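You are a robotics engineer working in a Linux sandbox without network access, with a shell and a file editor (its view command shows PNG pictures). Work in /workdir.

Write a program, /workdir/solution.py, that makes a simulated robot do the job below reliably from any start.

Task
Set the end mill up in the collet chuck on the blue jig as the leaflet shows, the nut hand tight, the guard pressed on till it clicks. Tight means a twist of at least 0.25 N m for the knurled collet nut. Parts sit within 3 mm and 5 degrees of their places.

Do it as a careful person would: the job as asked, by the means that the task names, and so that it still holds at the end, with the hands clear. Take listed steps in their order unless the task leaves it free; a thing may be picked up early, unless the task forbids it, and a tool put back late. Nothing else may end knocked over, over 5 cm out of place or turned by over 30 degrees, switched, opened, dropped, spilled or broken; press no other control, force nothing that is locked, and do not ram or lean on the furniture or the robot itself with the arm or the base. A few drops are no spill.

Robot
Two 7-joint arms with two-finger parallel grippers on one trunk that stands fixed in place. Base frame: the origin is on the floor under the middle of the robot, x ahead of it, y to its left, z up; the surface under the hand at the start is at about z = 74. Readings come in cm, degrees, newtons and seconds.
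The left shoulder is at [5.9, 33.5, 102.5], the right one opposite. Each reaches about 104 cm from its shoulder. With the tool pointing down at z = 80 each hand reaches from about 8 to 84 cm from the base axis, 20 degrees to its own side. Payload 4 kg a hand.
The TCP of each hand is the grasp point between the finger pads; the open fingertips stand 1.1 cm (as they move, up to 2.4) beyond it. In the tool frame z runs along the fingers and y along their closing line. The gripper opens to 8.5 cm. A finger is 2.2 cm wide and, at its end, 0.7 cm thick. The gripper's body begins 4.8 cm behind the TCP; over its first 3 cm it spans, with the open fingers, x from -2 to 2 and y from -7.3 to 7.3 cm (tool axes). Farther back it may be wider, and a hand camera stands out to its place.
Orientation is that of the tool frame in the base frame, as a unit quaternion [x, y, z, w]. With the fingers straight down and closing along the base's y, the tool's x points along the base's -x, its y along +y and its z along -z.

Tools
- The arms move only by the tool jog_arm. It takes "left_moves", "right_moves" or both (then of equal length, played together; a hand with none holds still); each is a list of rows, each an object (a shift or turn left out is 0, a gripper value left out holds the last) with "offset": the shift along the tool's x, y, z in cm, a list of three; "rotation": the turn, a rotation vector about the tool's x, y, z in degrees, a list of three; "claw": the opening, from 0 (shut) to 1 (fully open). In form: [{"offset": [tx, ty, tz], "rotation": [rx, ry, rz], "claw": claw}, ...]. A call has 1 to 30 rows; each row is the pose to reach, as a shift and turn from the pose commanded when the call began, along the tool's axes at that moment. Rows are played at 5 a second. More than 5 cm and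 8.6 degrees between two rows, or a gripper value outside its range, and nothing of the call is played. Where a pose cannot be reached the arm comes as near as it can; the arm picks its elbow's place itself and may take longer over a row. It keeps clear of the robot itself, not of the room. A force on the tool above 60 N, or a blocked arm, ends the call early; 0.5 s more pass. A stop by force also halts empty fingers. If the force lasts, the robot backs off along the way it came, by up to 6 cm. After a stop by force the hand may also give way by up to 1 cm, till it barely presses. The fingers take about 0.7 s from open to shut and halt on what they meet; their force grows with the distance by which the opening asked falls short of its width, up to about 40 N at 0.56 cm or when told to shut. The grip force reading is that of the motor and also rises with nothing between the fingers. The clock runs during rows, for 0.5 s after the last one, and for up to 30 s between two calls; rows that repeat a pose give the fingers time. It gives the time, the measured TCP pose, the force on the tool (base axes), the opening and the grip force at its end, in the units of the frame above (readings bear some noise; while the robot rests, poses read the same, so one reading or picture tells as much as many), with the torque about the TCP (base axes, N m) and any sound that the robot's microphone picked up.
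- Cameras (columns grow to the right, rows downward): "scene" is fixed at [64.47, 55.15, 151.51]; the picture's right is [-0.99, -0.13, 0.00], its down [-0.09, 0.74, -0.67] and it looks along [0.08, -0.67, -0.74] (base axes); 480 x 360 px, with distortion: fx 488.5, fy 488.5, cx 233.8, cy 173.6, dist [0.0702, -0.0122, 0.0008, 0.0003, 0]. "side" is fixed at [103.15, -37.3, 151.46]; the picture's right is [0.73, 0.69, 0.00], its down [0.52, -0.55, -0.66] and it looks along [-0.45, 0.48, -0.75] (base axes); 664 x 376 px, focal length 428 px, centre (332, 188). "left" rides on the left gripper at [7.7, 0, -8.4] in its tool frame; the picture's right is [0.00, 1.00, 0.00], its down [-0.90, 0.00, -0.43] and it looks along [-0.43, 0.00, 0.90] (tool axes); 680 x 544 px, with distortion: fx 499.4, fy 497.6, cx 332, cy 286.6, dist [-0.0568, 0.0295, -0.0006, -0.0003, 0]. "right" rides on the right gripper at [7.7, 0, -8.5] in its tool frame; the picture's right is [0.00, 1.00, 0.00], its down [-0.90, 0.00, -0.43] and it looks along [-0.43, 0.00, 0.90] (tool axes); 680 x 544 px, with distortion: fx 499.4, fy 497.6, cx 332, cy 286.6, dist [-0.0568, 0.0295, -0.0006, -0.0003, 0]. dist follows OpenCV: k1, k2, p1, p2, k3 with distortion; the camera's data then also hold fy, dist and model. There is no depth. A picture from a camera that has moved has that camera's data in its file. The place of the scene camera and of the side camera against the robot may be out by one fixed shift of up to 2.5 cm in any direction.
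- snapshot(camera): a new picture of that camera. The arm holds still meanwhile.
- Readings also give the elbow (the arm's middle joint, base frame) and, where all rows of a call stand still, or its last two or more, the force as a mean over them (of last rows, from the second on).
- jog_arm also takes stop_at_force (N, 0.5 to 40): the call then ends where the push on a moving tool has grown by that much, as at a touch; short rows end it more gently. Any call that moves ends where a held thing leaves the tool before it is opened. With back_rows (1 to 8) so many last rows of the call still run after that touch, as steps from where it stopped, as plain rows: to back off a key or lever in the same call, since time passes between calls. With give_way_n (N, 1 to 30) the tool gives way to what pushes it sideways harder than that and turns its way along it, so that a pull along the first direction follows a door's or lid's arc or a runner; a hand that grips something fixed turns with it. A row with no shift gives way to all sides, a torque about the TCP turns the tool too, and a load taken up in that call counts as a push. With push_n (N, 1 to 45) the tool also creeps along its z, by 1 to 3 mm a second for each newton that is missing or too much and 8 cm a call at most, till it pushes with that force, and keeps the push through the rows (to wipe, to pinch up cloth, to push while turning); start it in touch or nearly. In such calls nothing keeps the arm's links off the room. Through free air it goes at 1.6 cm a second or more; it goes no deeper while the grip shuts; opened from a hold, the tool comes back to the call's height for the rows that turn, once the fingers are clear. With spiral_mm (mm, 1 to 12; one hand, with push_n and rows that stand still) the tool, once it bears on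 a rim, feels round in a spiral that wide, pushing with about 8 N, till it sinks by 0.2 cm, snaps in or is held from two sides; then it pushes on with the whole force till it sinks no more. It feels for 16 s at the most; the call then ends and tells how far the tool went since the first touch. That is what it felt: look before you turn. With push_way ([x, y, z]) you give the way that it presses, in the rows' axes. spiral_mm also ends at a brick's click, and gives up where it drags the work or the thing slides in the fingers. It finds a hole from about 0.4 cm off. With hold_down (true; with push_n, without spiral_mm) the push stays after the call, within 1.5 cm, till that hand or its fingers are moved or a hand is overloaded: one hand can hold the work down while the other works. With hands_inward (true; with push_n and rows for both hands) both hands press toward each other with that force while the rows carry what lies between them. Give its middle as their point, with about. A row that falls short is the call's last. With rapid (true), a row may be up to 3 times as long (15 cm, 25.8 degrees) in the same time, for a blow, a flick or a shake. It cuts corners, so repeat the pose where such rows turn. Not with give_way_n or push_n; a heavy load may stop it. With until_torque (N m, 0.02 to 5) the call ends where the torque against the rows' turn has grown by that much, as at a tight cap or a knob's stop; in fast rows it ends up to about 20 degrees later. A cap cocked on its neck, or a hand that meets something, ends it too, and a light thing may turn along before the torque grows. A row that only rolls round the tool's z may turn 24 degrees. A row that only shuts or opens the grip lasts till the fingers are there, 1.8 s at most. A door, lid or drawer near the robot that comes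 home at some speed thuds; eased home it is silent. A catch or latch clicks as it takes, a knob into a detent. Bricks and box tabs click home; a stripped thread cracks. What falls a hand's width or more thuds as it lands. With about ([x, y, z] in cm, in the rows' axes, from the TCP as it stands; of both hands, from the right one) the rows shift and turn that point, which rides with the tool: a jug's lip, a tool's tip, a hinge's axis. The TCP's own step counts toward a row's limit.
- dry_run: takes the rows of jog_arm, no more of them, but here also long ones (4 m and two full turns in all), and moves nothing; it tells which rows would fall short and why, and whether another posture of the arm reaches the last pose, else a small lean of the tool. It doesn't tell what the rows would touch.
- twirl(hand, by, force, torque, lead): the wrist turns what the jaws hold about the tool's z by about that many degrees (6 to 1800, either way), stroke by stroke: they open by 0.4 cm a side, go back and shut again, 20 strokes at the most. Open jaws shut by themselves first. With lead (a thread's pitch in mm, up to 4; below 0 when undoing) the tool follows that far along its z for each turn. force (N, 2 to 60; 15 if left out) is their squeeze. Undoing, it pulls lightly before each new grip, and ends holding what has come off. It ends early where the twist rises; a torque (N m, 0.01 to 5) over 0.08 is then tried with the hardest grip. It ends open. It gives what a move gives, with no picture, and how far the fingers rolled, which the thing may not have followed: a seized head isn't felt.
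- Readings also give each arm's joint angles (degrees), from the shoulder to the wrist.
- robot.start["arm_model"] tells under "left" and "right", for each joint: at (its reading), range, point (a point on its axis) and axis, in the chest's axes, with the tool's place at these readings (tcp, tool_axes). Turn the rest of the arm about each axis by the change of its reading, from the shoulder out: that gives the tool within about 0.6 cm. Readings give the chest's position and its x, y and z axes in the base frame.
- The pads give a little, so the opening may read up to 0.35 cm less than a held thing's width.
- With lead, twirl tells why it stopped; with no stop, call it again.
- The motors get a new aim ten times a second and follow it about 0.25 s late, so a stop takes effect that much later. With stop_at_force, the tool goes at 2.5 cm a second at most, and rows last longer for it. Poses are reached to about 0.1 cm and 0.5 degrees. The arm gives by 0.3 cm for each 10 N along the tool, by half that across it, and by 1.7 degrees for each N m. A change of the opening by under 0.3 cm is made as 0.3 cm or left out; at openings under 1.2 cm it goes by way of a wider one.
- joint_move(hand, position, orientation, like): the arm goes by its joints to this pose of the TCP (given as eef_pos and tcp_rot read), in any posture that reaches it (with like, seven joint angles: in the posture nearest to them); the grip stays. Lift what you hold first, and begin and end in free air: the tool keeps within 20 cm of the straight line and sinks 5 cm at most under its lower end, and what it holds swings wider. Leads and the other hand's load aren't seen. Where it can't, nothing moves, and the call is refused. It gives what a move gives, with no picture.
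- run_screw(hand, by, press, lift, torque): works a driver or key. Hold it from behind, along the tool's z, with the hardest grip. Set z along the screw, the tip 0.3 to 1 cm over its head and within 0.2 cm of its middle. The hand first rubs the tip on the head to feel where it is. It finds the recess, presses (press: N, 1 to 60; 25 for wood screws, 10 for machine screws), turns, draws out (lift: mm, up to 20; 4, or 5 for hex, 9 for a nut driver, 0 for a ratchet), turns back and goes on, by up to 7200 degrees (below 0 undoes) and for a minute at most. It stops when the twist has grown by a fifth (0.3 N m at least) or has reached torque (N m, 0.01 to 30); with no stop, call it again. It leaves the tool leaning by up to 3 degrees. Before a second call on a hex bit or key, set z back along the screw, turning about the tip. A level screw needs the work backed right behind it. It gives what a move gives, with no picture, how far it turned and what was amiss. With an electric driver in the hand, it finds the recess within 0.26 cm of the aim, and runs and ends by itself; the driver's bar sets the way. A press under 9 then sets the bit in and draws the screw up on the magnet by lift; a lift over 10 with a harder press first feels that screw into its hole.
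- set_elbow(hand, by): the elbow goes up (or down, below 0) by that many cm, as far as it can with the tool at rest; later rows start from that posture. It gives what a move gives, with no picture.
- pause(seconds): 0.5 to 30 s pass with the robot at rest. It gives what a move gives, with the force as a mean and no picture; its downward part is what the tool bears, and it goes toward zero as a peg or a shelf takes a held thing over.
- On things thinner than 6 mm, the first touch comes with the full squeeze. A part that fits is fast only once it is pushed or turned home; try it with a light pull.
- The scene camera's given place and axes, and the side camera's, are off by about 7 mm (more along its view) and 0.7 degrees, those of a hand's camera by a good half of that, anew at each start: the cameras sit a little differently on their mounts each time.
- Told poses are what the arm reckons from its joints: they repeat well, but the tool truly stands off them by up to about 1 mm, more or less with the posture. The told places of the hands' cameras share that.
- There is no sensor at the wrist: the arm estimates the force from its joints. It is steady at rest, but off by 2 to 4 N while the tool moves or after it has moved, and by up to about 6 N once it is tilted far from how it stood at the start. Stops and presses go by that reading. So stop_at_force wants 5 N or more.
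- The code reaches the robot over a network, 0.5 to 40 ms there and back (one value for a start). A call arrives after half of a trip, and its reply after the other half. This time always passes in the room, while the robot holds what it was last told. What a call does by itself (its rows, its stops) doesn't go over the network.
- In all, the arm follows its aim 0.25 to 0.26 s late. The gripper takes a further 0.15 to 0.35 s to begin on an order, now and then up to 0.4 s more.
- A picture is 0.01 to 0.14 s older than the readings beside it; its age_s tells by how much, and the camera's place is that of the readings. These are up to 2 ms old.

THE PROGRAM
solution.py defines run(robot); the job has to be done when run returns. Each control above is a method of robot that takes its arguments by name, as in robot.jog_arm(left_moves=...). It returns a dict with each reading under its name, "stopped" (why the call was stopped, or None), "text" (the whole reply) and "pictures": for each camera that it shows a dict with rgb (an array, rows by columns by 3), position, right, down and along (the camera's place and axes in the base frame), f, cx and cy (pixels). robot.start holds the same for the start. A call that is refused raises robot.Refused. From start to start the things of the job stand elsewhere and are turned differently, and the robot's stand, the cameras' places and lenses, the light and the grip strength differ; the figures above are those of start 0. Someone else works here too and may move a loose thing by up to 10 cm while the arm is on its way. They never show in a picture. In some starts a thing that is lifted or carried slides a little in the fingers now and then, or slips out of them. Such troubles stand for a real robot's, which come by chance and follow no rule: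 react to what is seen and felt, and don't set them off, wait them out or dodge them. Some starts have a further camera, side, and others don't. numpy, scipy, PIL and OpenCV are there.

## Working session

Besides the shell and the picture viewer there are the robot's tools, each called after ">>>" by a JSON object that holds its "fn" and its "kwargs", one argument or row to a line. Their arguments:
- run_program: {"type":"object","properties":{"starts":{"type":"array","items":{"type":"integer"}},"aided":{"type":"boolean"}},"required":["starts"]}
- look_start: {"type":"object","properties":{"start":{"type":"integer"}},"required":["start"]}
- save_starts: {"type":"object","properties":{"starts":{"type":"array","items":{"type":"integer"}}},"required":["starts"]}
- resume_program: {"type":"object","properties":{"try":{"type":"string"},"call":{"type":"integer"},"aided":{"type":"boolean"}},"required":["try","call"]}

Start 0 reads:
time_s: 0.0
left_eef_pos: [49.91, 21.54, 103.97]
left_tcp_rot: [0.0, 1.0, 0.0, 0.0]
left_ft_force: [0.0, 0.0, 0.0]
left_moment: [0.0, 0.0, 0.0]
left_finger_gap: 8.51
left_gripper_force: 0.1
left_joint angles: [-8.1, 24.2, -34.5, 81.5, 13.7, 78.5, 153.2]
left_elbow: [22.72, 36.0, 141.0]
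right_eef_pos: [49.47, -22.6, 102.11]
right_tcp_rot: [0.002, 1.0, 0.001, 0.001]
right_ft_force: [0.0, 0.0, 0.0]
right_moment: [0.0, 0.0, 0.0]
right_finger_gap: 8.51
right_gripper_force: 0.0
right_joint angles: [-24.8, 33.5, -64.4, 84.9, 30.2, 80.5, 139.1]
right_elbow: [26.31, -43.39, 137.89]
chest position: [0.01, 0.01, 102.48]
chest axes: [[1.0, -0.0002, 0.0], [0.0002, 1.0, 0.0], [0.0, 0.0, 1.0]]
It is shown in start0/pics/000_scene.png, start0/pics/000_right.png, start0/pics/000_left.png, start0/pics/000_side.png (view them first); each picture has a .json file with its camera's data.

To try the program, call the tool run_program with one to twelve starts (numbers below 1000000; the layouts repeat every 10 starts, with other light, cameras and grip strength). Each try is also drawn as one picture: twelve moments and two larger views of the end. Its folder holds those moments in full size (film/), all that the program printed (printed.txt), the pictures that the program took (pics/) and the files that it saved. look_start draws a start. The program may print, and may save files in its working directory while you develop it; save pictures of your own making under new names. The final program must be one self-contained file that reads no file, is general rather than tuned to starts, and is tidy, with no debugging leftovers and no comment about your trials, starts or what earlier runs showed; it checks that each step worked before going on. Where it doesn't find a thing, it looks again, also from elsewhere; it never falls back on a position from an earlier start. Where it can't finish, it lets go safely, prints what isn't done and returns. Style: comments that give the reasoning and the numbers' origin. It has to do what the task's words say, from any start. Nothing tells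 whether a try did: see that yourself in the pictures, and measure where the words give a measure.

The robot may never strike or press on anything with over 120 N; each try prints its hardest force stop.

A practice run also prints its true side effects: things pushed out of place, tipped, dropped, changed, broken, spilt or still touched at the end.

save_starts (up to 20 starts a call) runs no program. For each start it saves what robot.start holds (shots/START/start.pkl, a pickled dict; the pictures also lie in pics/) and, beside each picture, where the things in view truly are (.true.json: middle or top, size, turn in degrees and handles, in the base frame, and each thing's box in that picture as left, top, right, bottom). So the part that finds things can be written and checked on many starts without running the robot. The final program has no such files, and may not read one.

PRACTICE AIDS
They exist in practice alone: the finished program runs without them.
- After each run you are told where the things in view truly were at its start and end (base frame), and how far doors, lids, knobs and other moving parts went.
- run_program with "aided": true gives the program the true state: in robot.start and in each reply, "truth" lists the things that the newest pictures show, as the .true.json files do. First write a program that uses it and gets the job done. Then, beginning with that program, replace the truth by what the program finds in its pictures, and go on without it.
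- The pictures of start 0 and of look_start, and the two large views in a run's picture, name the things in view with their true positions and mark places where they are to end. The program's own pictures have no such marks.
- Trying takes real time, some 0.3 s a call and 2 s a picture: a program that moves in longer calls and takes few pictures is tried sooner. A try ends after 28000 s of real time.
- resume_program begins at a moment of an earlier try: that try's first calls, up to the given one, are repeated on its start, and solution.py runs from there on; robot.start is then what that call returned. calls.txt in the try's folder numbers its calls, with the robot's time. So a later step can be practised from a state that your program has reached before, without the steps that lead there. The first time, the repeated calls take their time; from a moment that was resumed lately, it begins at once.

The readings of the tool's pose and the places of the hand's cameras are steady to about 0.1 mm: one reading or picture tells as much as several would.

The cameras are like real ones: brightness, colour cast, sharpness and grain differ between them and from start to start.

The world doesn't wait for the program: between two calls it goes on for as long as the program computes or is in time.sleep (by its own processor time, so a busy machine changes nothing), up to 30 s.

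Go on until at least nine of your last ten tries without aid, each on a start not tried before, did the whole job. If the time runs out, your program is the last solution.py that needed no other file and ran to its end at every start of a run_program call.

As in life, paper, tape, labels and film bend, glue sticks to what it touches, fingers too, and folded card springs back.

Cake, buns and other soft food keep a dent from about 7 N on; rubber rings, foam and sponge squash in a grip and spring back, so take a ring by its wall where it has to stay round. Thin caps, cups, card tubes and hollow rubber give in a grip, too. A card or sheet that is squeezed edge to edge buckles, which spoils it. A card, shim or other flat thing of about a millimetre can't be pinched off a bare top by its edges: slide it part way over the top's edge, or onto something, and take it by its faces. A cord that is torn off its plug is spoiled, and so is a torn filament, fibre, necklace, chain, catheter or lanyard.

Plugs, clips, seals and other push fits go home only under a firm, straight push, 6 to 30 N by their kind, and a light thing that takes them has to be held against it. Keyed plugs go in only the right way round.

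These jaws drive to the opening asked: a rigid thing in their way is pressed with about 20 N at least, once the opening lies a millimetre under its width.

```bash
cd /workdir; ls -laR . | head -60; cat start0/pics/*.json; nproc; python3 -c "import cv2, scipy, numpy; print(cv2.__version__, scipy.__version__, numpy.__version__)"
```

```text
.:
total 16
drwxr-xr-x  4 agent agent 4096 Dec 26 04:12 .
drwxr-xr-x 22 root  root  4096 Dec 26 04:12 ..
drwxr-xr-x  2 agent agent 4096 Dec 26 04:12 pics
drwxr-xr-x  3 agent agent 4096 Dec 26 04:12 start0

./pics:
total 8
drwxr-xr-x 2 agent agent 4096 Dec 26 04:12 .
drwxr-xr-x 4 agent agent 4096 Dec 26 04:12 ..

./start0:
total 12
drwxr-xr-x 3 agent agent 4096 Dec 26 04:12 .
drwxr-xr-x 4 agent agent 4096 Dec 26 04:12 ..
drwxr-xr-x 2 agent agent 4096 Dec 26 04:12 pics

./start0/pics:
total 1532
drwxr-xr-x 2 agent agent   4096 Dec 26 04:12 .
drwxr-xr-x 3 agent agent   4096 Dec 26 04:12 ..
-rw-r--r-- 1 agent agent    273 Jan  1  1970 000_left.json
-rw-r--r-- 1 agent agent 399720 Jan  1  1970 000_left.png
-rw-r--r-- 1 agent agent    274 Jan  1  1970 000_right.json
-rw-r--r-- 1 agent agent 500541 Jan  1  1970 000_right.png
-rw-r--r-- 1 agent agent    274 Jan  1  1970 000_scene.json
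-rw-r--r-- 1 agent agent 233511 Jan  1  1970 000_scene.png
-rw-r--r-- 1 agent agent    195 Jan  1  1970 000_side.json
-rw-r--r-- 1 agent agent 398904 Jan  1  1970 000_side.png
{"position": [42.19, 21.51, 112.46], "right": [-0.0005, 1.0, 0.0007], "down": [0.9027, 0.0002, 0.4302], "along": [0.4302, 0.0009, -0.9027], "f": 499.4, "cx": 332.0, "cy": 286.6, "fy": 497.6, "dist": [-0.0568, 0.0295, -0.0006, -0.0003, 0], "model": "radial", "age_s": 0.031}{"position": [41.73, -22.61, 110.58], "right": [0.0018, 1.0, 0.0027], "down": [0.9026, -0.0028, 0.4306], "along": [0.4306, 0.0016, -0.9026], "f": 499.4, "cx": 332.0, "cy": 286.6, "fy": 497.6, "dist": [-0.0568, 0.0295, -0.0006, -0.0003, 0], "model": "radial", "age_s": 0.047}{"position": [64.47, 55.15, 151.51], "right": [-0.992, -0.1262, 0.0], "down": [-0.0936, 0.7353, -0.6712], "along": [0.0847, -0.6659, -0.7413], "f": 488.5, "cx": 233.8, "cy": 173.6, "fy": 488.5, "dist": [0.0702, -0.0122, 0.0008, 0.0003, 0], "model": "radial", "age_s": 0.016}{"position": [103.15, -37.3, 151.46], "right": [0.7267, 0.687, 0.0], "down": [0.5178, -0.5477, -0.6572], "along": [-0.4515, 0.4775, -0.7537], "f": 428.5, "cx": 332.0, "cy": 188.0, "age_s": 0.016}2
4.12.0 1.16.1 2.3.5
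```

View /workdir/start0/pics/000_scene.png

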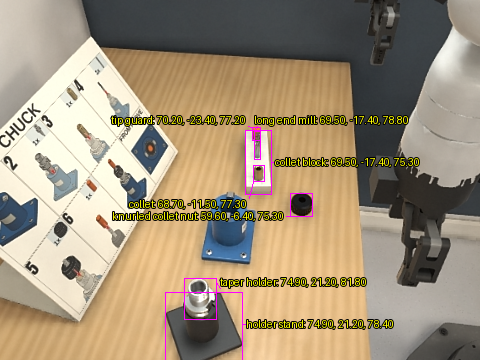

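View /workdir/start0/pics/000_right.png

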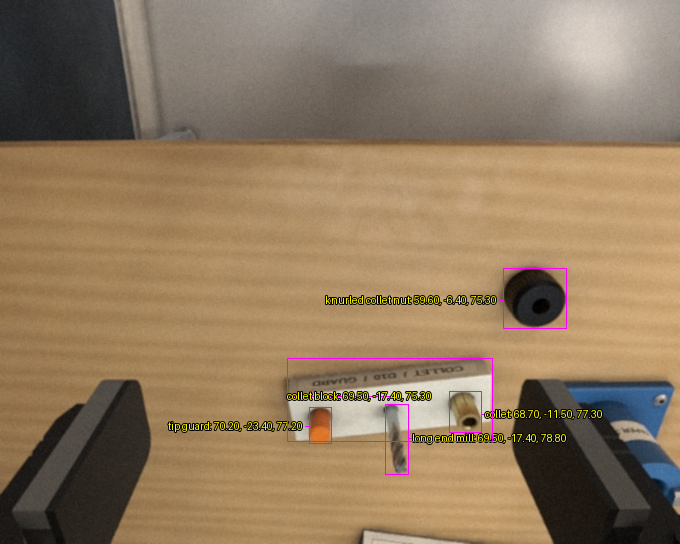

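View /workdir/start0/pics/000_left.png

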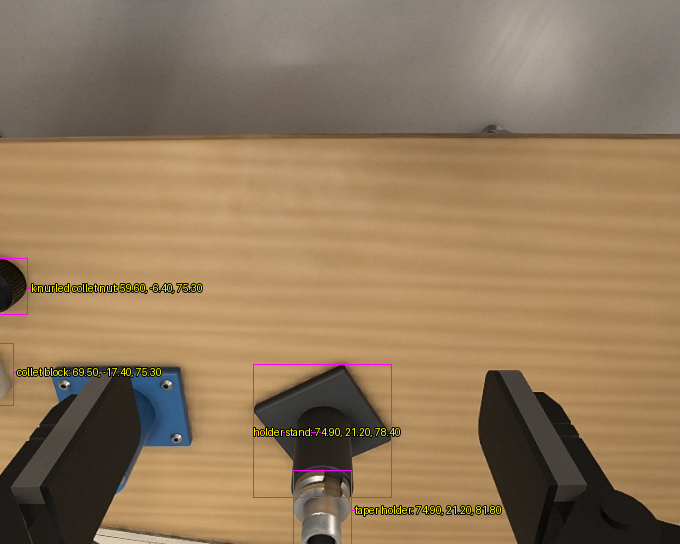

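View /workdir/start0/pics/000_side.png

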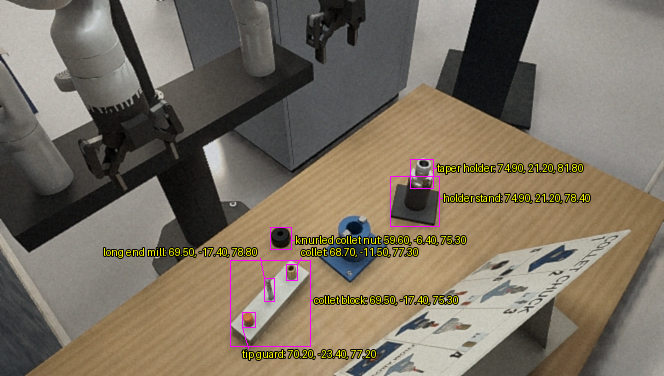

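>>> {"fn": "save_starts", "kwargs": {
  "starts": [0,1,2,3,4,5,6,7,8,9,10,11,12,13,14,15,16,17,18,19]
}}

```text
shots/0: start.pkl, pics/000_scene.true.json, pics/000_right.true.json, pics/000_left.true.json, pics/000_side.true.json
shots/1: start.pkl, pics/000_scene.true.json, pics/000_right.true.json, pics/000_left.true.json, pics/000_side.true.json
shots/2: start.pkl, pics/000_scene.true.json, pics/000_right.true.json, pics/000_left.true.json, pics/000_side.true.json
shots/3: start.pkl, pics/000_scene.true.json, pics/000_right.true.json, pics/000_left.true.json, pics/000_side.true.json
shots/4: start.pkl, pics/000_scene.true.json, pics/000_right.true.json, pics/000_left.true.json, pics/000_side.true.json
shots/5: start.pkl, pics/000_scene.true.json, pics/000_right.true.json, pics/000_left.true.json, pics/000_side.true.json
shots/6: start.pkl, pics/000_scene.true.json, pics/000_right.true.json, pics/000_left.true.json, pics/000_side.true.json
shots/7: start.pkl, pics/000_scene.true.json, pics/000_right.true.json, pics/000_left.true.json, pics/000_side.true.json
shots/8: start.pkl, pics/000_scene.true.json, pics/000_right.true.json, pics/000_left.true.json, pics/000_side.true.json
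shots/9: start.pkl, pics/000_scene.true.json, pics/000_right.true.json, pics/000_left.true.json, pics/000_side.true.json
shots/10: start.pkl, pics/000_scene.true.json, pics/000_right.true.json, pics/000_left.true.json, pics/000_side.true.json
shots/11: start.pkl, pics/000_scene.true.json, pics/000_right.true.json, pics/000_left.true.json, pics/000_side.true.json
shots/12: start.pkl, pics/000_scene.true.json, pics/000_right.true.json, pics/000_left.true.json, pics/000_side.true.json
shots/13: start.pkl, pics/000_scene.true.json, pics/000_right.true.json, pics/000_left.true.json, pics/000_side.true.json
shots/14: start.pkl, pics/000_scene.true.json, pics/000_right.true.json, pics/000_left.true.json, pics/000_side.true.json
shots/15: start.pkl, pics/000_scene.true.json, pics/000_right.true.json, pics/000_left.true.json, pics/000_side.true.json
shots/16: start.pkl, pics/000_scene.true.json, pics/000_right.true.json, pics/000_left.true.json, pics/000_side.true.json
shots/17: start.pkl, pics/000_scene.true.json, pics/000_right.true.json, pics/000_left.true.json, pics/000_side.true.json
shots/18: start.pkl, pics/000_scene.true.json, pics/000_right.true.json, pics/000_left.true.json, pics/000_side.true.json
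shots/19: start.pkl, pics/000_scene.true.json, pics/000_right.true.json, pics/000_left.true.json, pics/000_side.true.json
```

```bash
cd /workdir; ls shots/0 shots/0/pics; cat shots/0/pics/000_scene.true.json; echo; python3 -c "
import pickle
d=pickle.load(open('shots/0/start.pkl','rb'))
for k,v in d.items():
    if k=='pictures':
        for c,p in v.items(): print(c,{a:(b.shape if a=='rgb' else b) for a,b in p.items()})
    else: print(k,repr(v))
"
```

```text
shots/0:
pics
start.pkl

shots/0/pics:
000_left.json
000_left.png
000_left.true.json
000_right.json
000_right.png
000_right.true.json
000_scene.json
000_scene.png
000_scene.true.json
000_side.json
000_side.png
000_side.true.json
{"time_s": 0.0, "things": [{"name": "taper holder", "centre": [74.9, 21.2, 81.8], "size": [4.3, 4.6, 12.3], "yaw": -26.0, "tilt": 0, "foot_top_z": [75.7, 88.0], "box": [184, 278, 216, 319]}, {"name": "collet", "centre": [68.7, -11.5, 77.3], "size": [2.0, 2.0, 3.8], "yaw": -83.0, "tilt": 0, "foot_top_z": [75.4, 79.2], "box": [253, 165, 264, 181]}, {"name": "long end mill", "centre": [69.5, -17.4, 78.8], "size": [1.0, 1.0, 8.9], "yaw": -83.0, "tilt": 0, "foot_top_z": [74.4, 83.3], "box": [254, 131, 260, 159]}, {"name": "knurled collet nut", "centre": [59.6, -6.4, 75.3], "size": [4.2, 4.2, 2.6], "yaw": -118.0, "tilt": 0, "foot_top_z": [74.0, 76.6], "box": [290, 193, 312, 216]}, {"name": "tip guard", "centre": [70.2, -23.4, 77.2], "size": [1.8, 1.8, 3.6], "yaw": -83.0, "tilt": 0, "foot_top_z": [75.4, 79.0], "box": [252, 127, 260, 140]}, {"name": "collet block", "centre": [69.5, -17.4, 75.3], "size": [17.0, 5.0, 2.6], "yaw": -83.0, "tilt": 0, "foot_top_z": [74.0, 76.6], "box": [245, 130, 271, 194]}, {"name": "holder stand", "centre": [74.9, 21.2, 78.4], "size": [10.0, 10.0, 8.8], "yaw": -61.0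, "tilt": 0, "foot_top_z": [74.0, 82.8], "box": [165, 292, 242, 361]}]}
stopped None
text 'time_s: 0.0\nleft_eef_pos: [49.91, 21.54, 103.97]\nleft_tcp_rot: [0.0, 1.0, 0.0, 0.0]\nleft_ft_force: [0.0, 0.0, 0.0]\nleft_moment: [0.0, 0.0, 0.0]\nleft_finger_gap: 8.51\nleft_gripper_force: 0.1\nleft_joint angles: [-8.1, 24.2, -34.5, 81.5, 13.7, 78.5, 153.2]\nleft_elbow: [22.72, 36.0, 141.0]\nright_eef_pos: [49.47, -22.6, 102.11]\nright_tcp_rot: [0.002, 1.0, 0.001, 0.001]\nright_ft_force: [0.0, 0.0, 0.0]\nright_moment: [0.0, 0.0, 0.0]\nright_finger_gap: 8.51\nright_gripper_force: 0.0\nright_joint angles: [-24.8, 33.5, -64.4, 84.9, 30.2, 80.5, 139.1]\nright_elbow: [26.31, -43.39, 137.89]\nchest position: [0.01, 0.01, 102.48]\nchest axes: [[1.0, -0.0002, 0.0], [0.0002, 1.0, 0.0], [0.0, 0.0, 1.0]]'
time_s 0.0
left_eef_pos [49.91, 21.54, 103.97]
left_tcp_rot [0.0, 1.0, 0.0, 0.0]
left_ft_force [0.0, 0.0, 0.0]
left_moment [0.0, 0.0, 0.0]
left_finger_gap 8.51
left_gripper_force 0.1
left_joint angles [-8.1, 24.2, -34.5, 81.5, 13.7, 78.5, 153.2]
left_elbow [22.72, 36.0, 141.0]
right_eef_pos [49.47, -22.6, 102.11]
right_tcp_rot [0.002, 1.0, 0.001, 0.001]
right_ft_force [0.0, 0.0, 0.0]
right_moment [0.0, 0.0, 0.0]
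right_finger_gap 8.51
right_gripper_force 0.0
right_joint angles [-24.8, 33.5, -64.4, 84.9, 30.2, 80.5, 139.1]
right_elbow [26.31, -43.39, 137.89]
chest position [0.01, 0.01, 102.48]
chest axes [[1.0, -0.0002, 0.0], [0.0002, 1.0, 0.0], [0.0, 0.0, 1.0]]
scene {'position': array([ 64.47,  55.15, 151.51]), 'right': array([-0.992 , -0.1262,  0.    ]), 'down': array([-0.0936,  0.7353, -0.6712]), 'along': array([ 0.0847, -0.6659, -0.7413]), 'f': 488.5, 'cx': 233.8, 'cy': 173.6, 'fy': 488.5, 'dist': array([ 0.0702, -0.0122,  0.0008,  0.0003,  0.    ]), 'model': 'radial', 'age_s': 0.016, 'rgb': (360, 480, 3)}
right {'position': array([ 41.73, -22.61, 110.58]), 'right': array([0.0018, 1.    , 0.0027]), 'down': array([ 0.9026, -0.0028,  0.4306]), 'along': array([ 0.4306,  0.0016, -0.9026]), 'f': 499.4, 'cx': 332.0, 'cy': 286.6, 'fy': 497.6, 'dist': array([-0.0568,  0.0295, -0.0006, -0.0003,  0.    ]), 'model': 'radial', 'age_s': 0.047, 'rgb': (544, 680, 3)}
left {'position': array([ 42.19,  21.51, 112.46]), 'right': array([-5.e-04,  1.e+00,  7.e-04]), 'down': array([9.027e-01, 2.000e-04, 4.302e-01]), 'along': array([ 4.302e-01,  9.000e-04, -9.027e-01]), 'f': 499.4, 'cx': 332.0, 'cy': 286.6, 'fy': 497.6, 'dist': array([-0.0568,  0.0295, -0.0006, -0.0003,  0.    ]), 'model': 'radial', 'age_s': 0.031, 'rgb': (544, 680, 3)}
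side {'position': array([103.15, -37.3 , 151.46]), 'right': array([0.7267, 0.687 , 0.    ]), 'down': array([ 0.5178, -0.5477, -0.6572]), 'along': array([-0.4515,  0.4775, -0.7537]), 'f': 428.5, 'cx': 332.0, 'cy': 188.0, 'age_s': 0.016, 'rgb': (376, 664, 3)}
arm_model {'left': {'at': [-8.09, 24.18, -34.52, 81.46, 13.7, 78.55, 153.24], 'range': [[-175.0, 175.0], [-126.0, 126.0], [-175.0, 175.0], [2.0, 145.0], [-175.0, 175.0], [-117.0, 117.0], [-175.0, 175.0]], 'point': [[6.0, 33.0, -12.84], [5.92, 33.53, 0.0], [14.37, 35.38, 19.19], [22.64, 36.02, 38.53], [40.63, 26.25, 34.55], [49.89, 21.56, 32.45], [49.89, 21.54, 15.7]], 'axis': [[0.0, 0.0, -1.0], [-0.1407, 0.9901, 0.0], [0.4055, 0.0576, 0.9123], [0.3959, 0.8885, -0.2321], [0.875, -0.4417, -0.1983], [0.4506, 0.8927, 0.0], [0.0002, -0.0001, -1.0]], 'slides': [False, False, False, False, False, False, False], 'tcp': [49.89, 21.54, 1.5], 'tool_axes': [[-1.0, 0.0004, -0.0002], [0.0004, 1.0, -0.0001], [0.0002, -0.0001, -1.0]]}, 'right': {'at': [-24.79, 33.51, -64.35, 84.87, 30.25, 80.48, 139.13], 'range': [[-175.0, 175.0], [-126.0, 126.0], [-175.0, 175.0], [2.0, 145.0], [-175.0, 175.0], [-117.0, 117.0], [-175.0, 175.0]], 'point': [[6.0, -33.0, -12.84], [5.77, -33.49, 0.0], [16.05, -38.94, 17.54], [26.28, -43.36, 35.4], [41.54, -29.49, 32.31], [49.45, -22.66, 30.58], [49.45, -22.61, 13.83]], 'axis': [[0.0, 0.0, 1.0], [0.4193, 0.9078, 0.0], [-0.5012, 0.2315, -0.8338], [-0.5009, 0.7081, 0.4977], [-0.7476, -0.6437, 0.1635], [-0.6524, 0.7579, 0.0008], [-0.001, -0.0019, 1.0]], 'slides': [False, False, False, False, False, False, False], 'tcp': [49.47, -22.58, -0.37], 'tool_axes': [[-1.0, 0.0025, -0.001], [0.0025, 1.0, 0.0019], [0.001, 0.0019, -1.0]]}}
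```

```bash
cd /workdir; python3 -c "
import pickle,json,glob,numpy as np,cv2
from PIL import Image
for cam in ['scene','side','left','right']:
  ims=[]
  for s in range(20):
    d=pickle.load(open(f'shots/{s}/start.pkl','rb'))
    p=d['pictures'].get(cam)
    im=np.zeros((300,400,3),np.uint8) if p is None else cv2.resize(np.array(p['rgb']),(400,300))
    cv2.putText(im,str(s),(5,20),0,0.7,(255,0,0),2)
    ims.append(im)
  Image.fromarray(np.vstack([np.hstack(ims[i*5:i*5+5]) for i in range(4)])).save(f'/tmp/m_{cam}.png')
for s in range(20):
    d=pickle.load(open(f'shots/{s}/start.pkl','rb'))
    print(s,d['left_eef_pos'],d['right_eef_pos'],d['chest position'] if 'chest position' in d else '',{c:(p['rgb'].shape,p['f']) for c,p in d['pictures'].items()})
"
```

```text
0 [49.91, 21.54, 103.97] [49.47, -22.6, 102.11] [0.01, 0.01, 102.48] {'scene': ((360, 480, 3), 488.5), 'right': ((544, 680, 3), 499.4), 'left': ((544, 680, 3), 499.4), 'side': ((376, 664, 3), 428.5)}
1 [43.42, 15.09, 111.25] [41.42, -20.03, 110.07] [-0.01, 0.01, 102.49] {'scene': ((360, 480, 3), 488.5), 'right': ((544, 680, 3), 499.4), 'left': ((544, 680, 3), 499.4), 'side': ((376, 664, 3), 516.5)}
2 [44.74, 10.63, 104.99] [46.25, -28.54, 108.99] [0.01, -0.01, 102.49] {'scene': ((360, 480, 3), 387.4), 'right': ((544, 680, 3), 499.4), 'left': ((544, 680, 3), 499.4), 'side': ((376, 664, 3), 456.1)}
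3 [44.99, 9.59, 112.45] [46.68, -27.8, 105.19] [0.01, 0.01, 102.47] {'scene': ((360, 480, 3), 488.5), 'right': ((544, 680, 3), 499.4), 'left': ((544, 680, 3), 499.4), 'side': ((376, 664, 3), 384.0)}
4 [53.23, 10.87, 102.04] [52.27, -34.66, 102.31] [0.0, 0.0, 102.48] {'scene': ((360, 480, 3), 476.0), 'right': ((544, 680, 3), 499.4), 'left': ((544, 680, 3), 499.4), 'side': ((376, 664, 3), 516.5)}
5 [43.8, 13.87, 111.86] [47.32, -26.68, 105.68] [0.01, 0.02, 102.49] {'scene': ((360, 480, 3), 488.5), 'right': ((544, 680, 3), 499.4), 'left': ((544, 680, 3), 499.4), 'side': ((376, 664, 3), 450.2)}
6 [45.43, 7.4, 108.14] [44.89, -30.62, 105.3] [-0.01, -0.01, 102.47] {'scene': ((360, 480, 3), 447.8), 'right': ((544, 680, 3), 499.4), 'left': ((544, 680, 3), 499.4), 'side': ((376, 664, 3), 476.2)}
7 [43.42, 15.17, 110.83] [47.18, -27.0, 105.93] [-0.02, -0.01, 102.49] {'scene': ((360, 480, 3), 459.1), 'right': ((544, 680, 3), 499.4), 'left': ((544, 680, 3), 499.4), 'side': ((376, 664, 3), 516.5)}
8 [45.28, 7.92, 105.93] [38.7, -24.87, 110.84] [0.01, 0.01, 102.48] {'scene': ((360, 480, 3), 485.4), 'right': ((544, 680, 3), 499.4), 'left': ((544, 680, 3), 499.4), 'side': ((376, 664, 3), 484.2)}
9 [44.81, 10.39, 104.4] [39.03, -24.26, 112.25] [-0.0, 0.01, 102.47] {'scene': ((360, 480, 3), 445.5), 'right': ((544, 680, 3), 499.4), 'left': ((544, 680, 3), 499.4), 'side': ((376, 664, 3), 516.5)}
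10 [44.5, 11.52, 110.72] [48.28, -25.15, 106.97] [0.0, 0.01, 102.49] {'scene': ((360, 480, 3), 488.5), 'right': ((544, 680, 3), 499.4), 'left': ((544, 680, 3), 499.4), 'side': ((376, 664, 3), 448.2)}
11 [43.87, 13.72, 110.23] [45.75, -29.37, 105.05] [-0.01, 0.01, 102.47] {'scene': ((360, 480, 3), 477.9), 'right': ((544, 680, 3), 499.4), 'left': ((544, 680, 3), 499.4), 'side': ((376, 664, 3), 379.9)}
12 [44.73, 10.52, 107.97] [46.13, -28.69, 103.86] [-0.0, 0.01, 102.48] {'scene': ((360, 480, 3), 488.5), 'right': ((544, 680, 3), 499.4), 'left': ((544, 680, 3), 499.4), 'side': ((376, 664, 3), 429.1)}
13 [45.14, 8.56, 106.85] [45.93, -29.07, 109.65] [-0.03, 0.01, 102.48] {'scene': ((360, 480, 3), 488.5), 'right': ((544, 680, 3), 499.4), 'left': ((544, 680, 3), 499.4), 'side': ((376, 664, 3), 399.2)}
14 [44.99, 9.36, 111.46] [46.88, -27.52, 103.43] [0.01, 0.0, 102.48] {'scene': ((360, 480, 3), 488.5), 'right': ((544, 680, 3), 499.4), 'left': ((544, 680, 3), 499.4), 'side': ((376, 664, 3), 516.5)}
15 [43.63, 14.41, 106.97] [48.36, -24.8, 105.73] [-0.01, 0.0, 102.49] {'scene': ((360, 480, 3), 488.5), 'right': ((544, 680, 3), 499.4), 'left': ((544, 680, 3), 499.4), 'side': ((376, 664, 3), 516.5)}
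16 [44.7, 10.85, 105.59] [43.79, -32.21, 106.65] [0.01, 0.01, 102.46] {'scene': ((360, 480, 3), 349.7), 'right': ((544, 680, 3), 499.4), 'left': ((544, 680, 3), 499.4), 'side': ((376, 664, 3), 516.5)}
17 [45.13, 8.82, 104.69] [44.7, -30.96, 103.86] [-0.01, -0.02, 102.47] {'scene': ((360, 480, 3), 488.5), 'right': ((544, 680, 3), 499.4), 'left': ((544, 680, 3), 499.4), 'side': ((376, 664, 3), 516.5)}
18 [45.06, 9.39, 108.01] [41.26, -20.33, 112.69] [-0.01, -0.0, 102.5] {'scene': ((360, 480, 3), 488.5), 'right': ((544, 680, 3), 499.4), 'left': ((544, 680, 3), 499.4), 'side': ((376, 664, 3), 418.5)}
19 [44.59, 11.22, 110.63] [41.93, -18.89, 109.36] [-0.0, -0.01, 102.48] {'scene': ((360, 480, 3), 481.5), 'right': ((544, 680, 3), 499.4), 'left': ((544, 680, 3), 499.4), 'side': ((376, 664, 3), 448.6)}
```

View /tmp/m_scene.png

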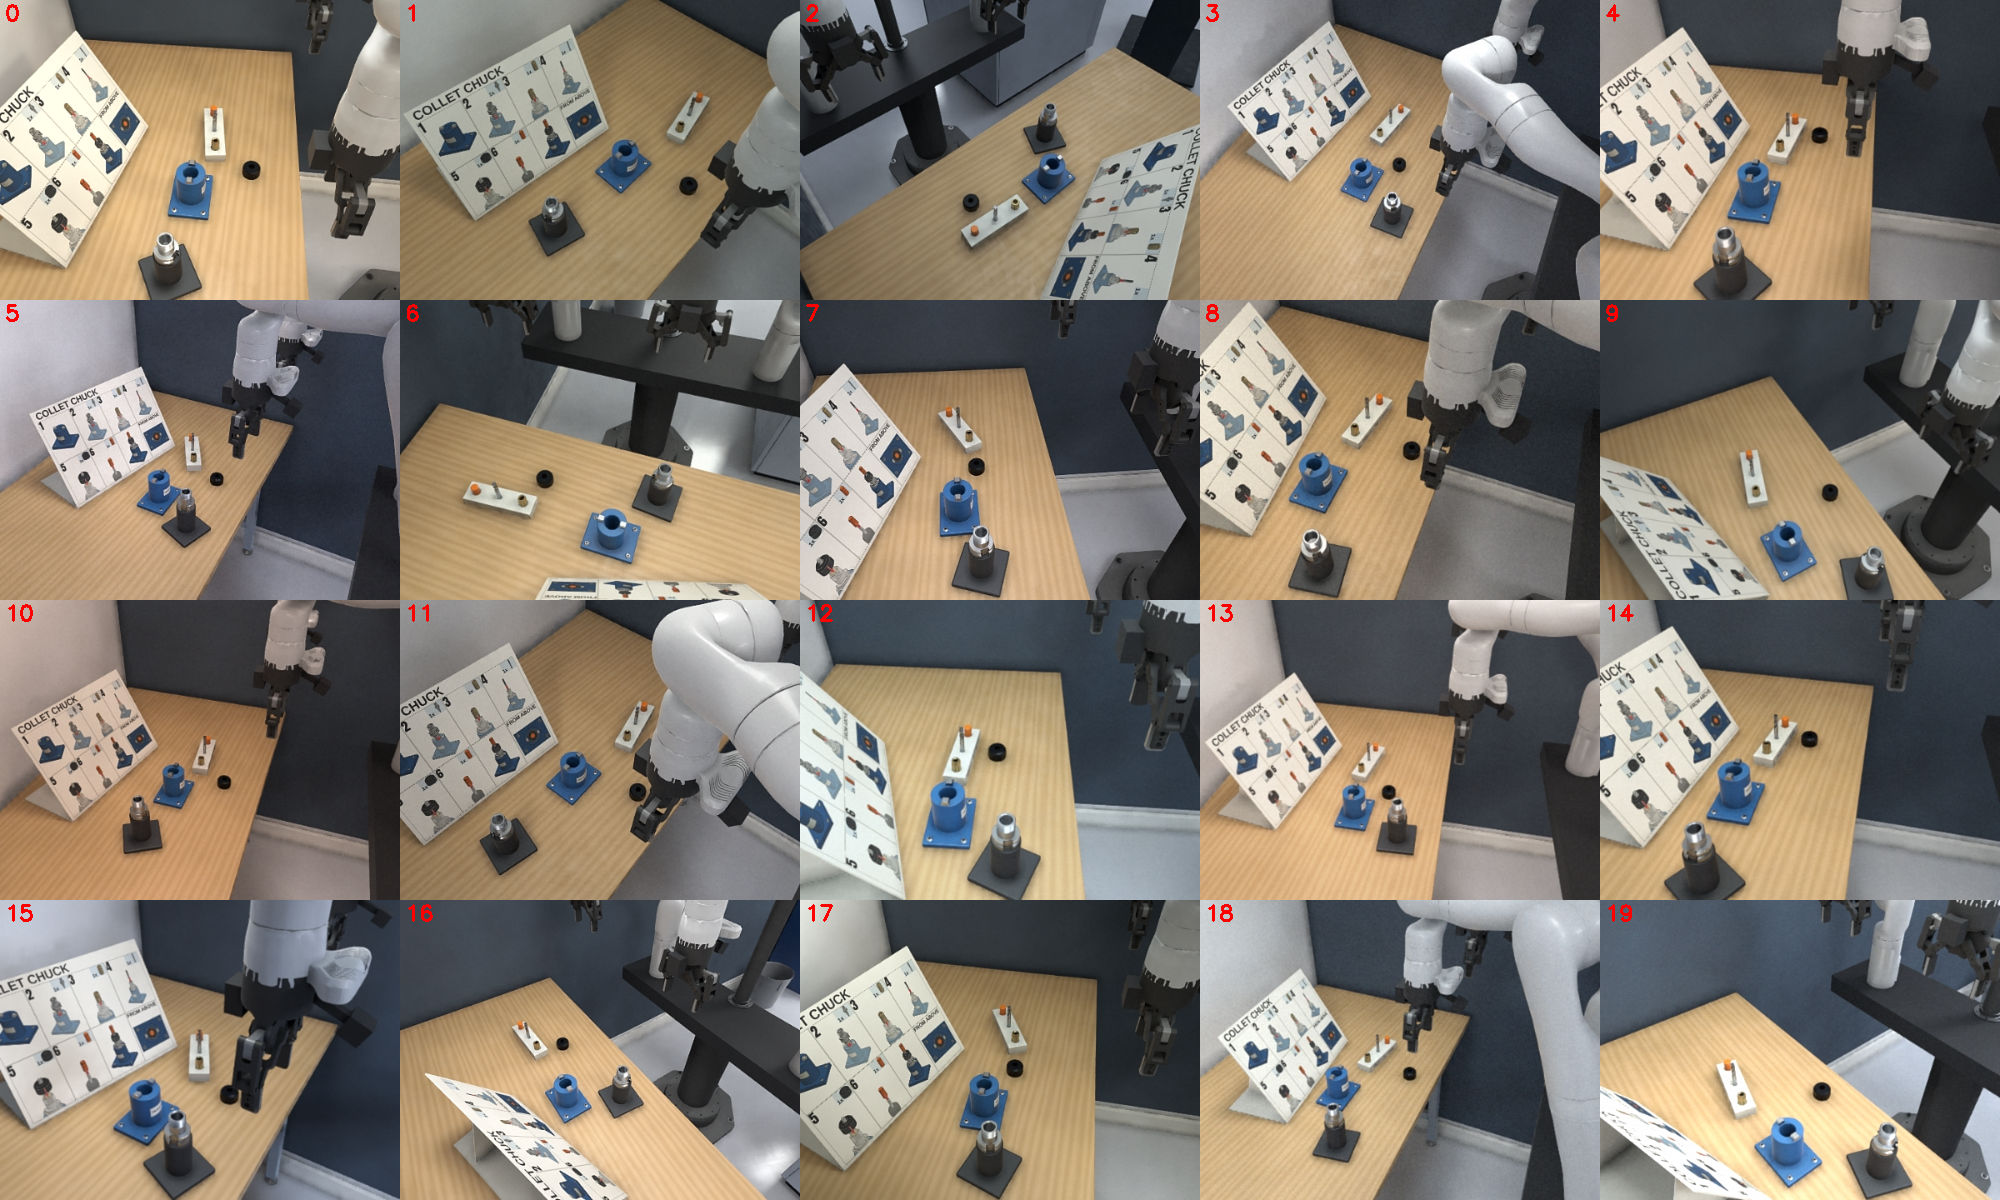

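View /tmp/m_side.png

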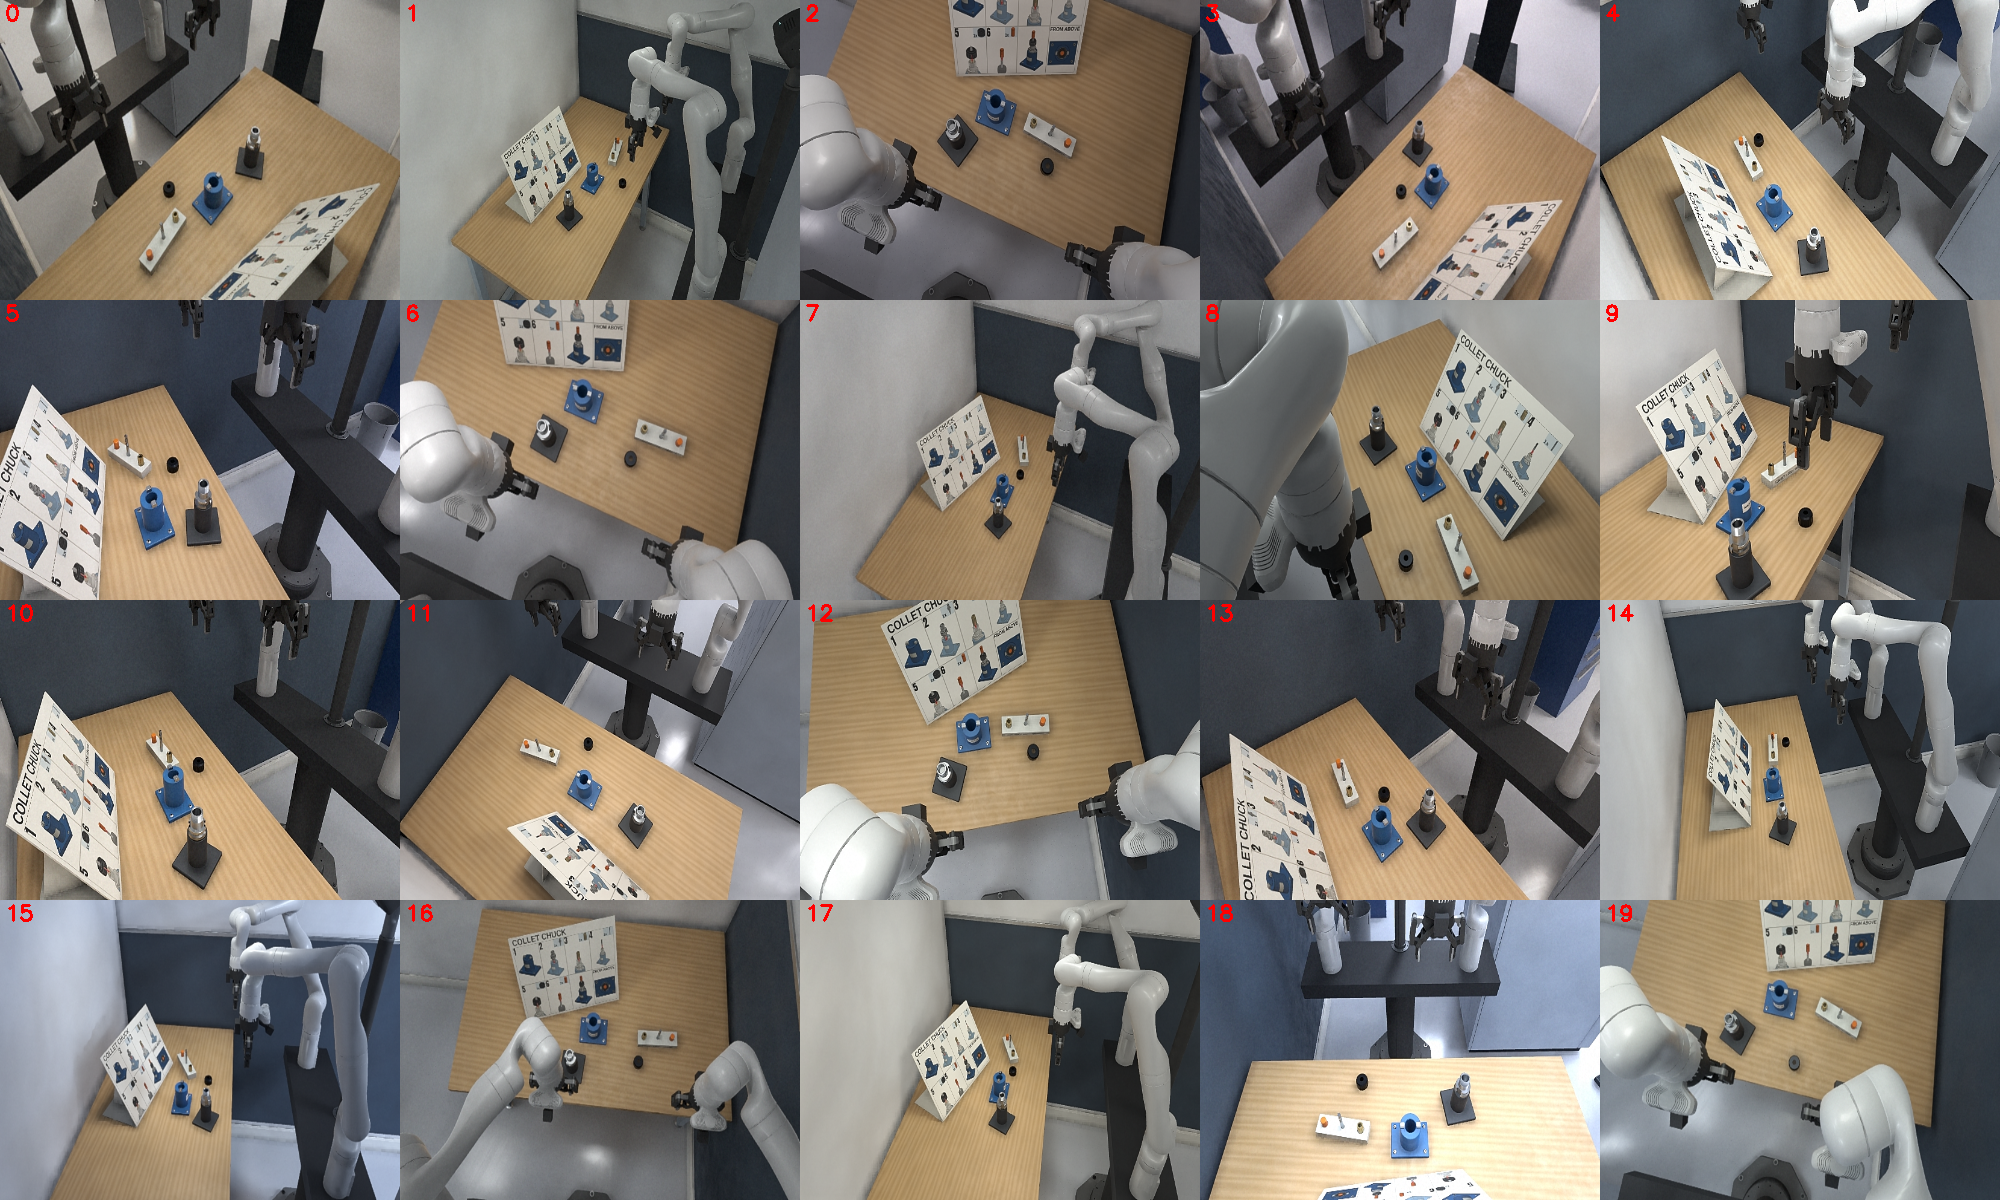

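```bash
cd /workdir; python3 -c "
import json,glob
for s in range(20):
    T={}
    for f in glob.glob(f'shots/{s}/pics/*.true.json'):
        for t in json.load(open(f))['things']: T[t['name']]=t
    print(s)
    for n,t in sorted(T.items()):
        if s<10: print('   ',n,t['centre'],t['size'],t['yaw'],t['tilt'],t['foot_top_z'],{k:v for k,v in t.items() if k not in ('name','centre','size','yaw','tilt','foot_top_z','box')} or '')
        elif n in('taper holder','collet'): print('   ',n,t['centre'],t['size'],t['yaw'])
"
```

```text
0
    collet [68.7, -11.5, 77.3] [2.0, 2.0, 3.8] -83.0 0 [75.4, 79.2] 
    collet block [69.5, -17.4, 75.3] [17.0, 5.0, 2.6] -83.0 0 [74.0, 76.6] 
    holder stand [74.9, 21.2, 78.4] [10.0, 10.0, 8.8] -61.0 0 [74.0, 82.8] 
    knurled collet nut [59.6, -6.4, 75.3] [4.2, 4.2, 2.6] -118.0 0 [74.0, 76.6] 
    long end mill [69.5, -17.4, 78.8] [1.0, 1.0, 8.9] -83.0 0 [74.4, 83.3] 
    taper holder [74.9, 21.2, 81.8] [4.3, 4.6, 12.3] -26.0 0 [75.7, 88.0] 
    tip guard [70.2, -23.4, 77.2] [1.8, 1.8, 3.6] -83.0 0 [75.4, 79.0] 
1
    collet [69.5, -16.3, 77.3] [2.0, 2.0, 3.8] -78.0 0 [75.4, 79.2] 
    knurled collet nut [57.8, -5.0, 75.3] [4.2, 4.2, 2.6] -102.0 0 [74.0, 76.6] 
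    long end mill [70.7, -22.2, 78.8] [1.0, 1.0, 8.9] -78.0 0 [74.4, 83.3] 
    taper holder [73.4, 25.1, 81.8] [4.3, 4.6, 12.3] -70.0 0 [75.7, 88.0] 
    tip guard [71.9, -28.1, 77.2] [1.8, 1.8, 3.6] -78.0 0 [75.4, 79.0] 
2
    collet [73.5, -10.9, 77.3] [2.0, 2.0, 3.8] -96.0 0 [75.4, 79.2] 
    collet block [72.9, -16.9, 75.3] [17.0, 5.0, 2.6] -96.0 0 [74.0, 76.6] 
    holder stand [61.9, 11.6, 78.4] [10.0, 10.0, 8.8] -113.0 0 [74.0, 82.8] 
    knurled collet nut [65.1, -18.5, 75.3] [4.2, 4.2, 2.6] -63.0 0 [74.0, 76.6] 
    long end mill [72.9, -16.9, 78.8] [1.0, 1.0, 8.9] -96.0 0 [74.4, 83.3] 
    taper holder [61.9, 11.6, 81.8] [4.3, 4.6, 12.3] -78.0 0 [75.7, 88.0] 
    tip guard [72.4, -22.9, 77.2] [1.8, 1.8, 3.6] -96.0 0 [75.4, 79.0] 
3
    collet [75.5, -14.8, 77.3] [2.0, 2.0, 3.8] -99.0 0 [75.4, 79.2] 
    collet block [74.6, -20.7, 75.3] [17.0, 5.0, 2.6] -99.0 0 [74.0, 76.6] 
    holder stand [59.3, 8.9, 78.4] [10.0, 10.0, 8.8] -87.0 0 [74.0, 82.8] 
    knurled collet nut [65.1, -7.9, 75.3] [4.2, 4.2, 2.6] -117.0 0 [74.0, 76.6] 
    long end mill [74.6, -20.7, 78.8] [1.0, 1.0, 8.9] -99.0 0 [74.4, 83.3] 
    taper holder [59.3, 8.9, 81.8] [4.3, 4.6, 12.3] -52.0 0 [75.7, 88.0] 
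    tip guard [73.6, -26.6, 77.2] [1.8, 1.8, 3.6] -99.0 0 [75.4, 79.0] 
4
    collet [70.7, -13.5, 77.3] [2.0, 2.0, 3.8] -98.0 0 [75.4, 79.2] 
    collet block [69.9, -19.4, 75.3] [17.0, 5.0, 2.6] -98.0 0 [74.0, 76.6] 
    holder stand [71.7, 22.3, 78.4] [10.0, 10.0, 8.8] -124.0 0 [74.0, 82.8] 
    knurled collet nut [62.1, -22.7, 75.3] [4.2, 4.2, 2.6] -81.0 0 [74.0, 76.6] 
    long end mill [69.9, -19.4, 78.8] [1.0, 1.0, 8.9] -98.0 0 [74.4, 83.3] 
    taper holder [71.7, 22.3, 81.8] [4.3, 4.6, 12.3] -89.0 0 [75.7, 88.0] 
    tip guard [69.1, -25.4, 77.2] [1.8, 1.8, 3.6] -98.0 0 [75.4, 79.0] 
5
    collet [71.1, -17.0, 77.3] [2.0, 2.0, 3.8] -60.0 0 [75.4, 79.2] 
    collet block [74.1, -22.2, 75.3] [17.0, 5.0, 2.6] -60.0 0 [74.0, 76.6] 
    holder stand [60.3, 9.2, 78.4] [10.0, 10.0, 8.8] -111.0 0 [74.0, 82.8] 
    knurled collet nut [60.9, -13.2, 75.3] [4.2, 4.2, 2.6] -106.0 0 [74.0, 76.6] 
    long end mill [74.1, -22.2, 78.8] [1.0, 1.0, 8.9] -60.0 0 [74.4, 83.3] 
    taper holder [60.3, 9.2, 81.8] [4.3, 4.6, 12.3] -76.0 0 [75.7, 88.0] 
    tip guard [77.1, -27.4, 77.2] [1.8, 1.8, 3.6] -60.0 0 [75.4, 79.0] 
6
    collet [71.9, -20.1, 77.3] [2.0, 2.0, 3.8] -87.0 0 [75.4, 79.2] 
    collet block [72.2, -26.1, 75.3] [17.0, 5.0, 2.6] -87.0 0 [74.0, 76.6] 
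    holder stand [59.8, 10.0, 78.4] [10.0, 10.0, 8.8] -96.0 0 [74.0, 82.8] 
    knurled collet nut [63.5, -18.1, 75.3] [4.2, 4.2, 2.6] -114.0 0 [74.0, 76.6] 
    long end mill [72.2, -26.1, 78.8] [1.0, 1.0, 8.9] -87.0 0 [74.4, 83.3] 
    taper holder [59.8, 10.0, 81.8] [4.3, 4.6, 12.3] -61.0 0 [75.7, 88.0] 
    tip guard [72.5, -32.1, 77.2] [1.8, 1.8, 3.6] -87.0 0 [75.4, 79.0] 
7
    collet [69.4, -20.4, 77.3] [2.0, 2.0, 3.8] -64.0 0 [75.4, 79.2] 
    collet block [72.1, -25.8, 75.3] [17.0, 5.0, 2.6] -64.0 0 [74.0, 76.6] 
    holder stand [68.9, 16.4, 78.4] [10.0, 10.0, 8.8] -109.0 0 [74.0, 82.8] 
    knurled collet nut [68.1, -11.4, 75.3] [4.2, 4.2, 2.6] -129.0 0 [74.0, 76.6] 
    long end mill [72.1, -25.8, 78.8] [1.0, 1.0, 8.9] -64.0 0 [74.4, 83.3] 
    taper holder [68.9, 16.4, 81.8] [4.3, 4.6, 12.3] -74.0 0 [75.7, 88.0] 
    tip guard [74.7, -31.2, 77.2] [1.8, 1.8, 3.6] -64.0 0 [75.4, 79.0] 
8
    collet [71.0, -13.8, 77.3] [2.0, 2.0, 3.8] -98.0 0 [75.4, 79.2] 
    holder stand [63.8, 19.0, 78.4] [10.0, 10.0, 8.8] -81.0 0 [74.0, 82.8] 
    knurled collet nut [56.5, -14.6, 75.3] [4.2, 4.2, 2.6] -81.0 0 [74.0, 76.6] 
    long end mill [70.1, -19.7, 78.8] [1.0, 1.0, 8.9] -98.0 0 [74.4, 83.3] 
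    taper holder [63.8, 19.0, 81.8] [4.3, 4.6, 12.3] -46.0 0 [75.7, 88.0] 
    tip guard [69.3, -25.7, 77.2] [1.8, 1.8, 3.6] -98.0 0 [75.4, 79.0] 
9
    collet [73.4, -14.5, 77.3] [2.0, 2.0, 3.8] -106.0 0 [75.4, 79.2] 
    holder stand [60.8, 16.1, 78.4] [10.0, 10.0, 8.8] -112.0 0 [74.0, 82.8] 
    knurled collet nut [56.0, -6.5, 75.3] [4.2, 4.2, 2.6] -89.0 0 [74.0, 76.6] 
    long end mill [71.8, -20.3, 78.8] [1.0, 1.0, 8.9] -106.0 0 [74.4, 83.3] 
    taper holder [60.8, 16.1, 81.8] [4.3, 4.6, 12.3] -77.0 0 [75.7, 88.0] 
    tip guard [70.2, -26.1, 77.2] [1.8, 1.8, 3.6] -106.0 0 [75.4, 79.0] 
10
    collet [68.7, -11.5, 77.3] [2.0, 2.0, 3.8] -83.0
    taper holder [74.9, 21.2, 81.8] [4.3, 4.6, 12.3] -26.0
11
    collet [69.5, -16.3, 77.3] [2.0, 2.0, 3.8] -78.0
    taper holder [73.4, 25.1, 81.8] [4.3, 4.6, 12.3] -70.0
12
    collet [73.5, -10.9, 77.3] [2.0, 2.0, 3.8] -96.0
    taper holder [61.9, 11.6, 81.8] [4.3, 4.6, 12.3] -78.0
13
    collet [75.5, -14.8, 77.3] [2.0, 2.0, 3.8] -99.0
    taper holder [59.3, 8.9, 81.8] [4.3, 4.6, 12.3] -52.0
14
    collet [70.7, -13.5, 77.3] [2.0, 2.0, 3.8] -98.0
    taper holder [71.7, 22.3, 81.8] [4.3, 4.6, 12.3] -89.0
15
    collet [71.1, -17.0, 77.3] [2.0, 2.0, 3.8] -60.0
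    taper holder [60.3, 9.2, 81.8] [4.3, 4.6, 12.3] -76.0
16
    collet [71.9, -20.1, 77.3] [2.0, 2.0, 3.8] -87.0
    taper holder [59.8, 10.0, 81.8] [4.3, 4.6, 12.3] -61.0
17
    collet [69.4, -20.4, 77.3] [2.0, 2.0, 3.8] -64.0
    taper holder [68.9, 16.4, 81.8] [4.3, 4.6, 12.3] -74.0
18
    collet [71.0, -13.8, 77.3] [2.0, 2.0, 3.8] -98.0
    taper holder [63.8, 19.0, 81.8] [4.3, 4.6, 12.3] -46.0
19
    collet [73.4, -14.5, 77.3] [2.0, 2.0, 3.8] -106.0
    taper holder [60.8, 16.1, 81.8] [4.3, 4.6, 12.3] -77.0
```

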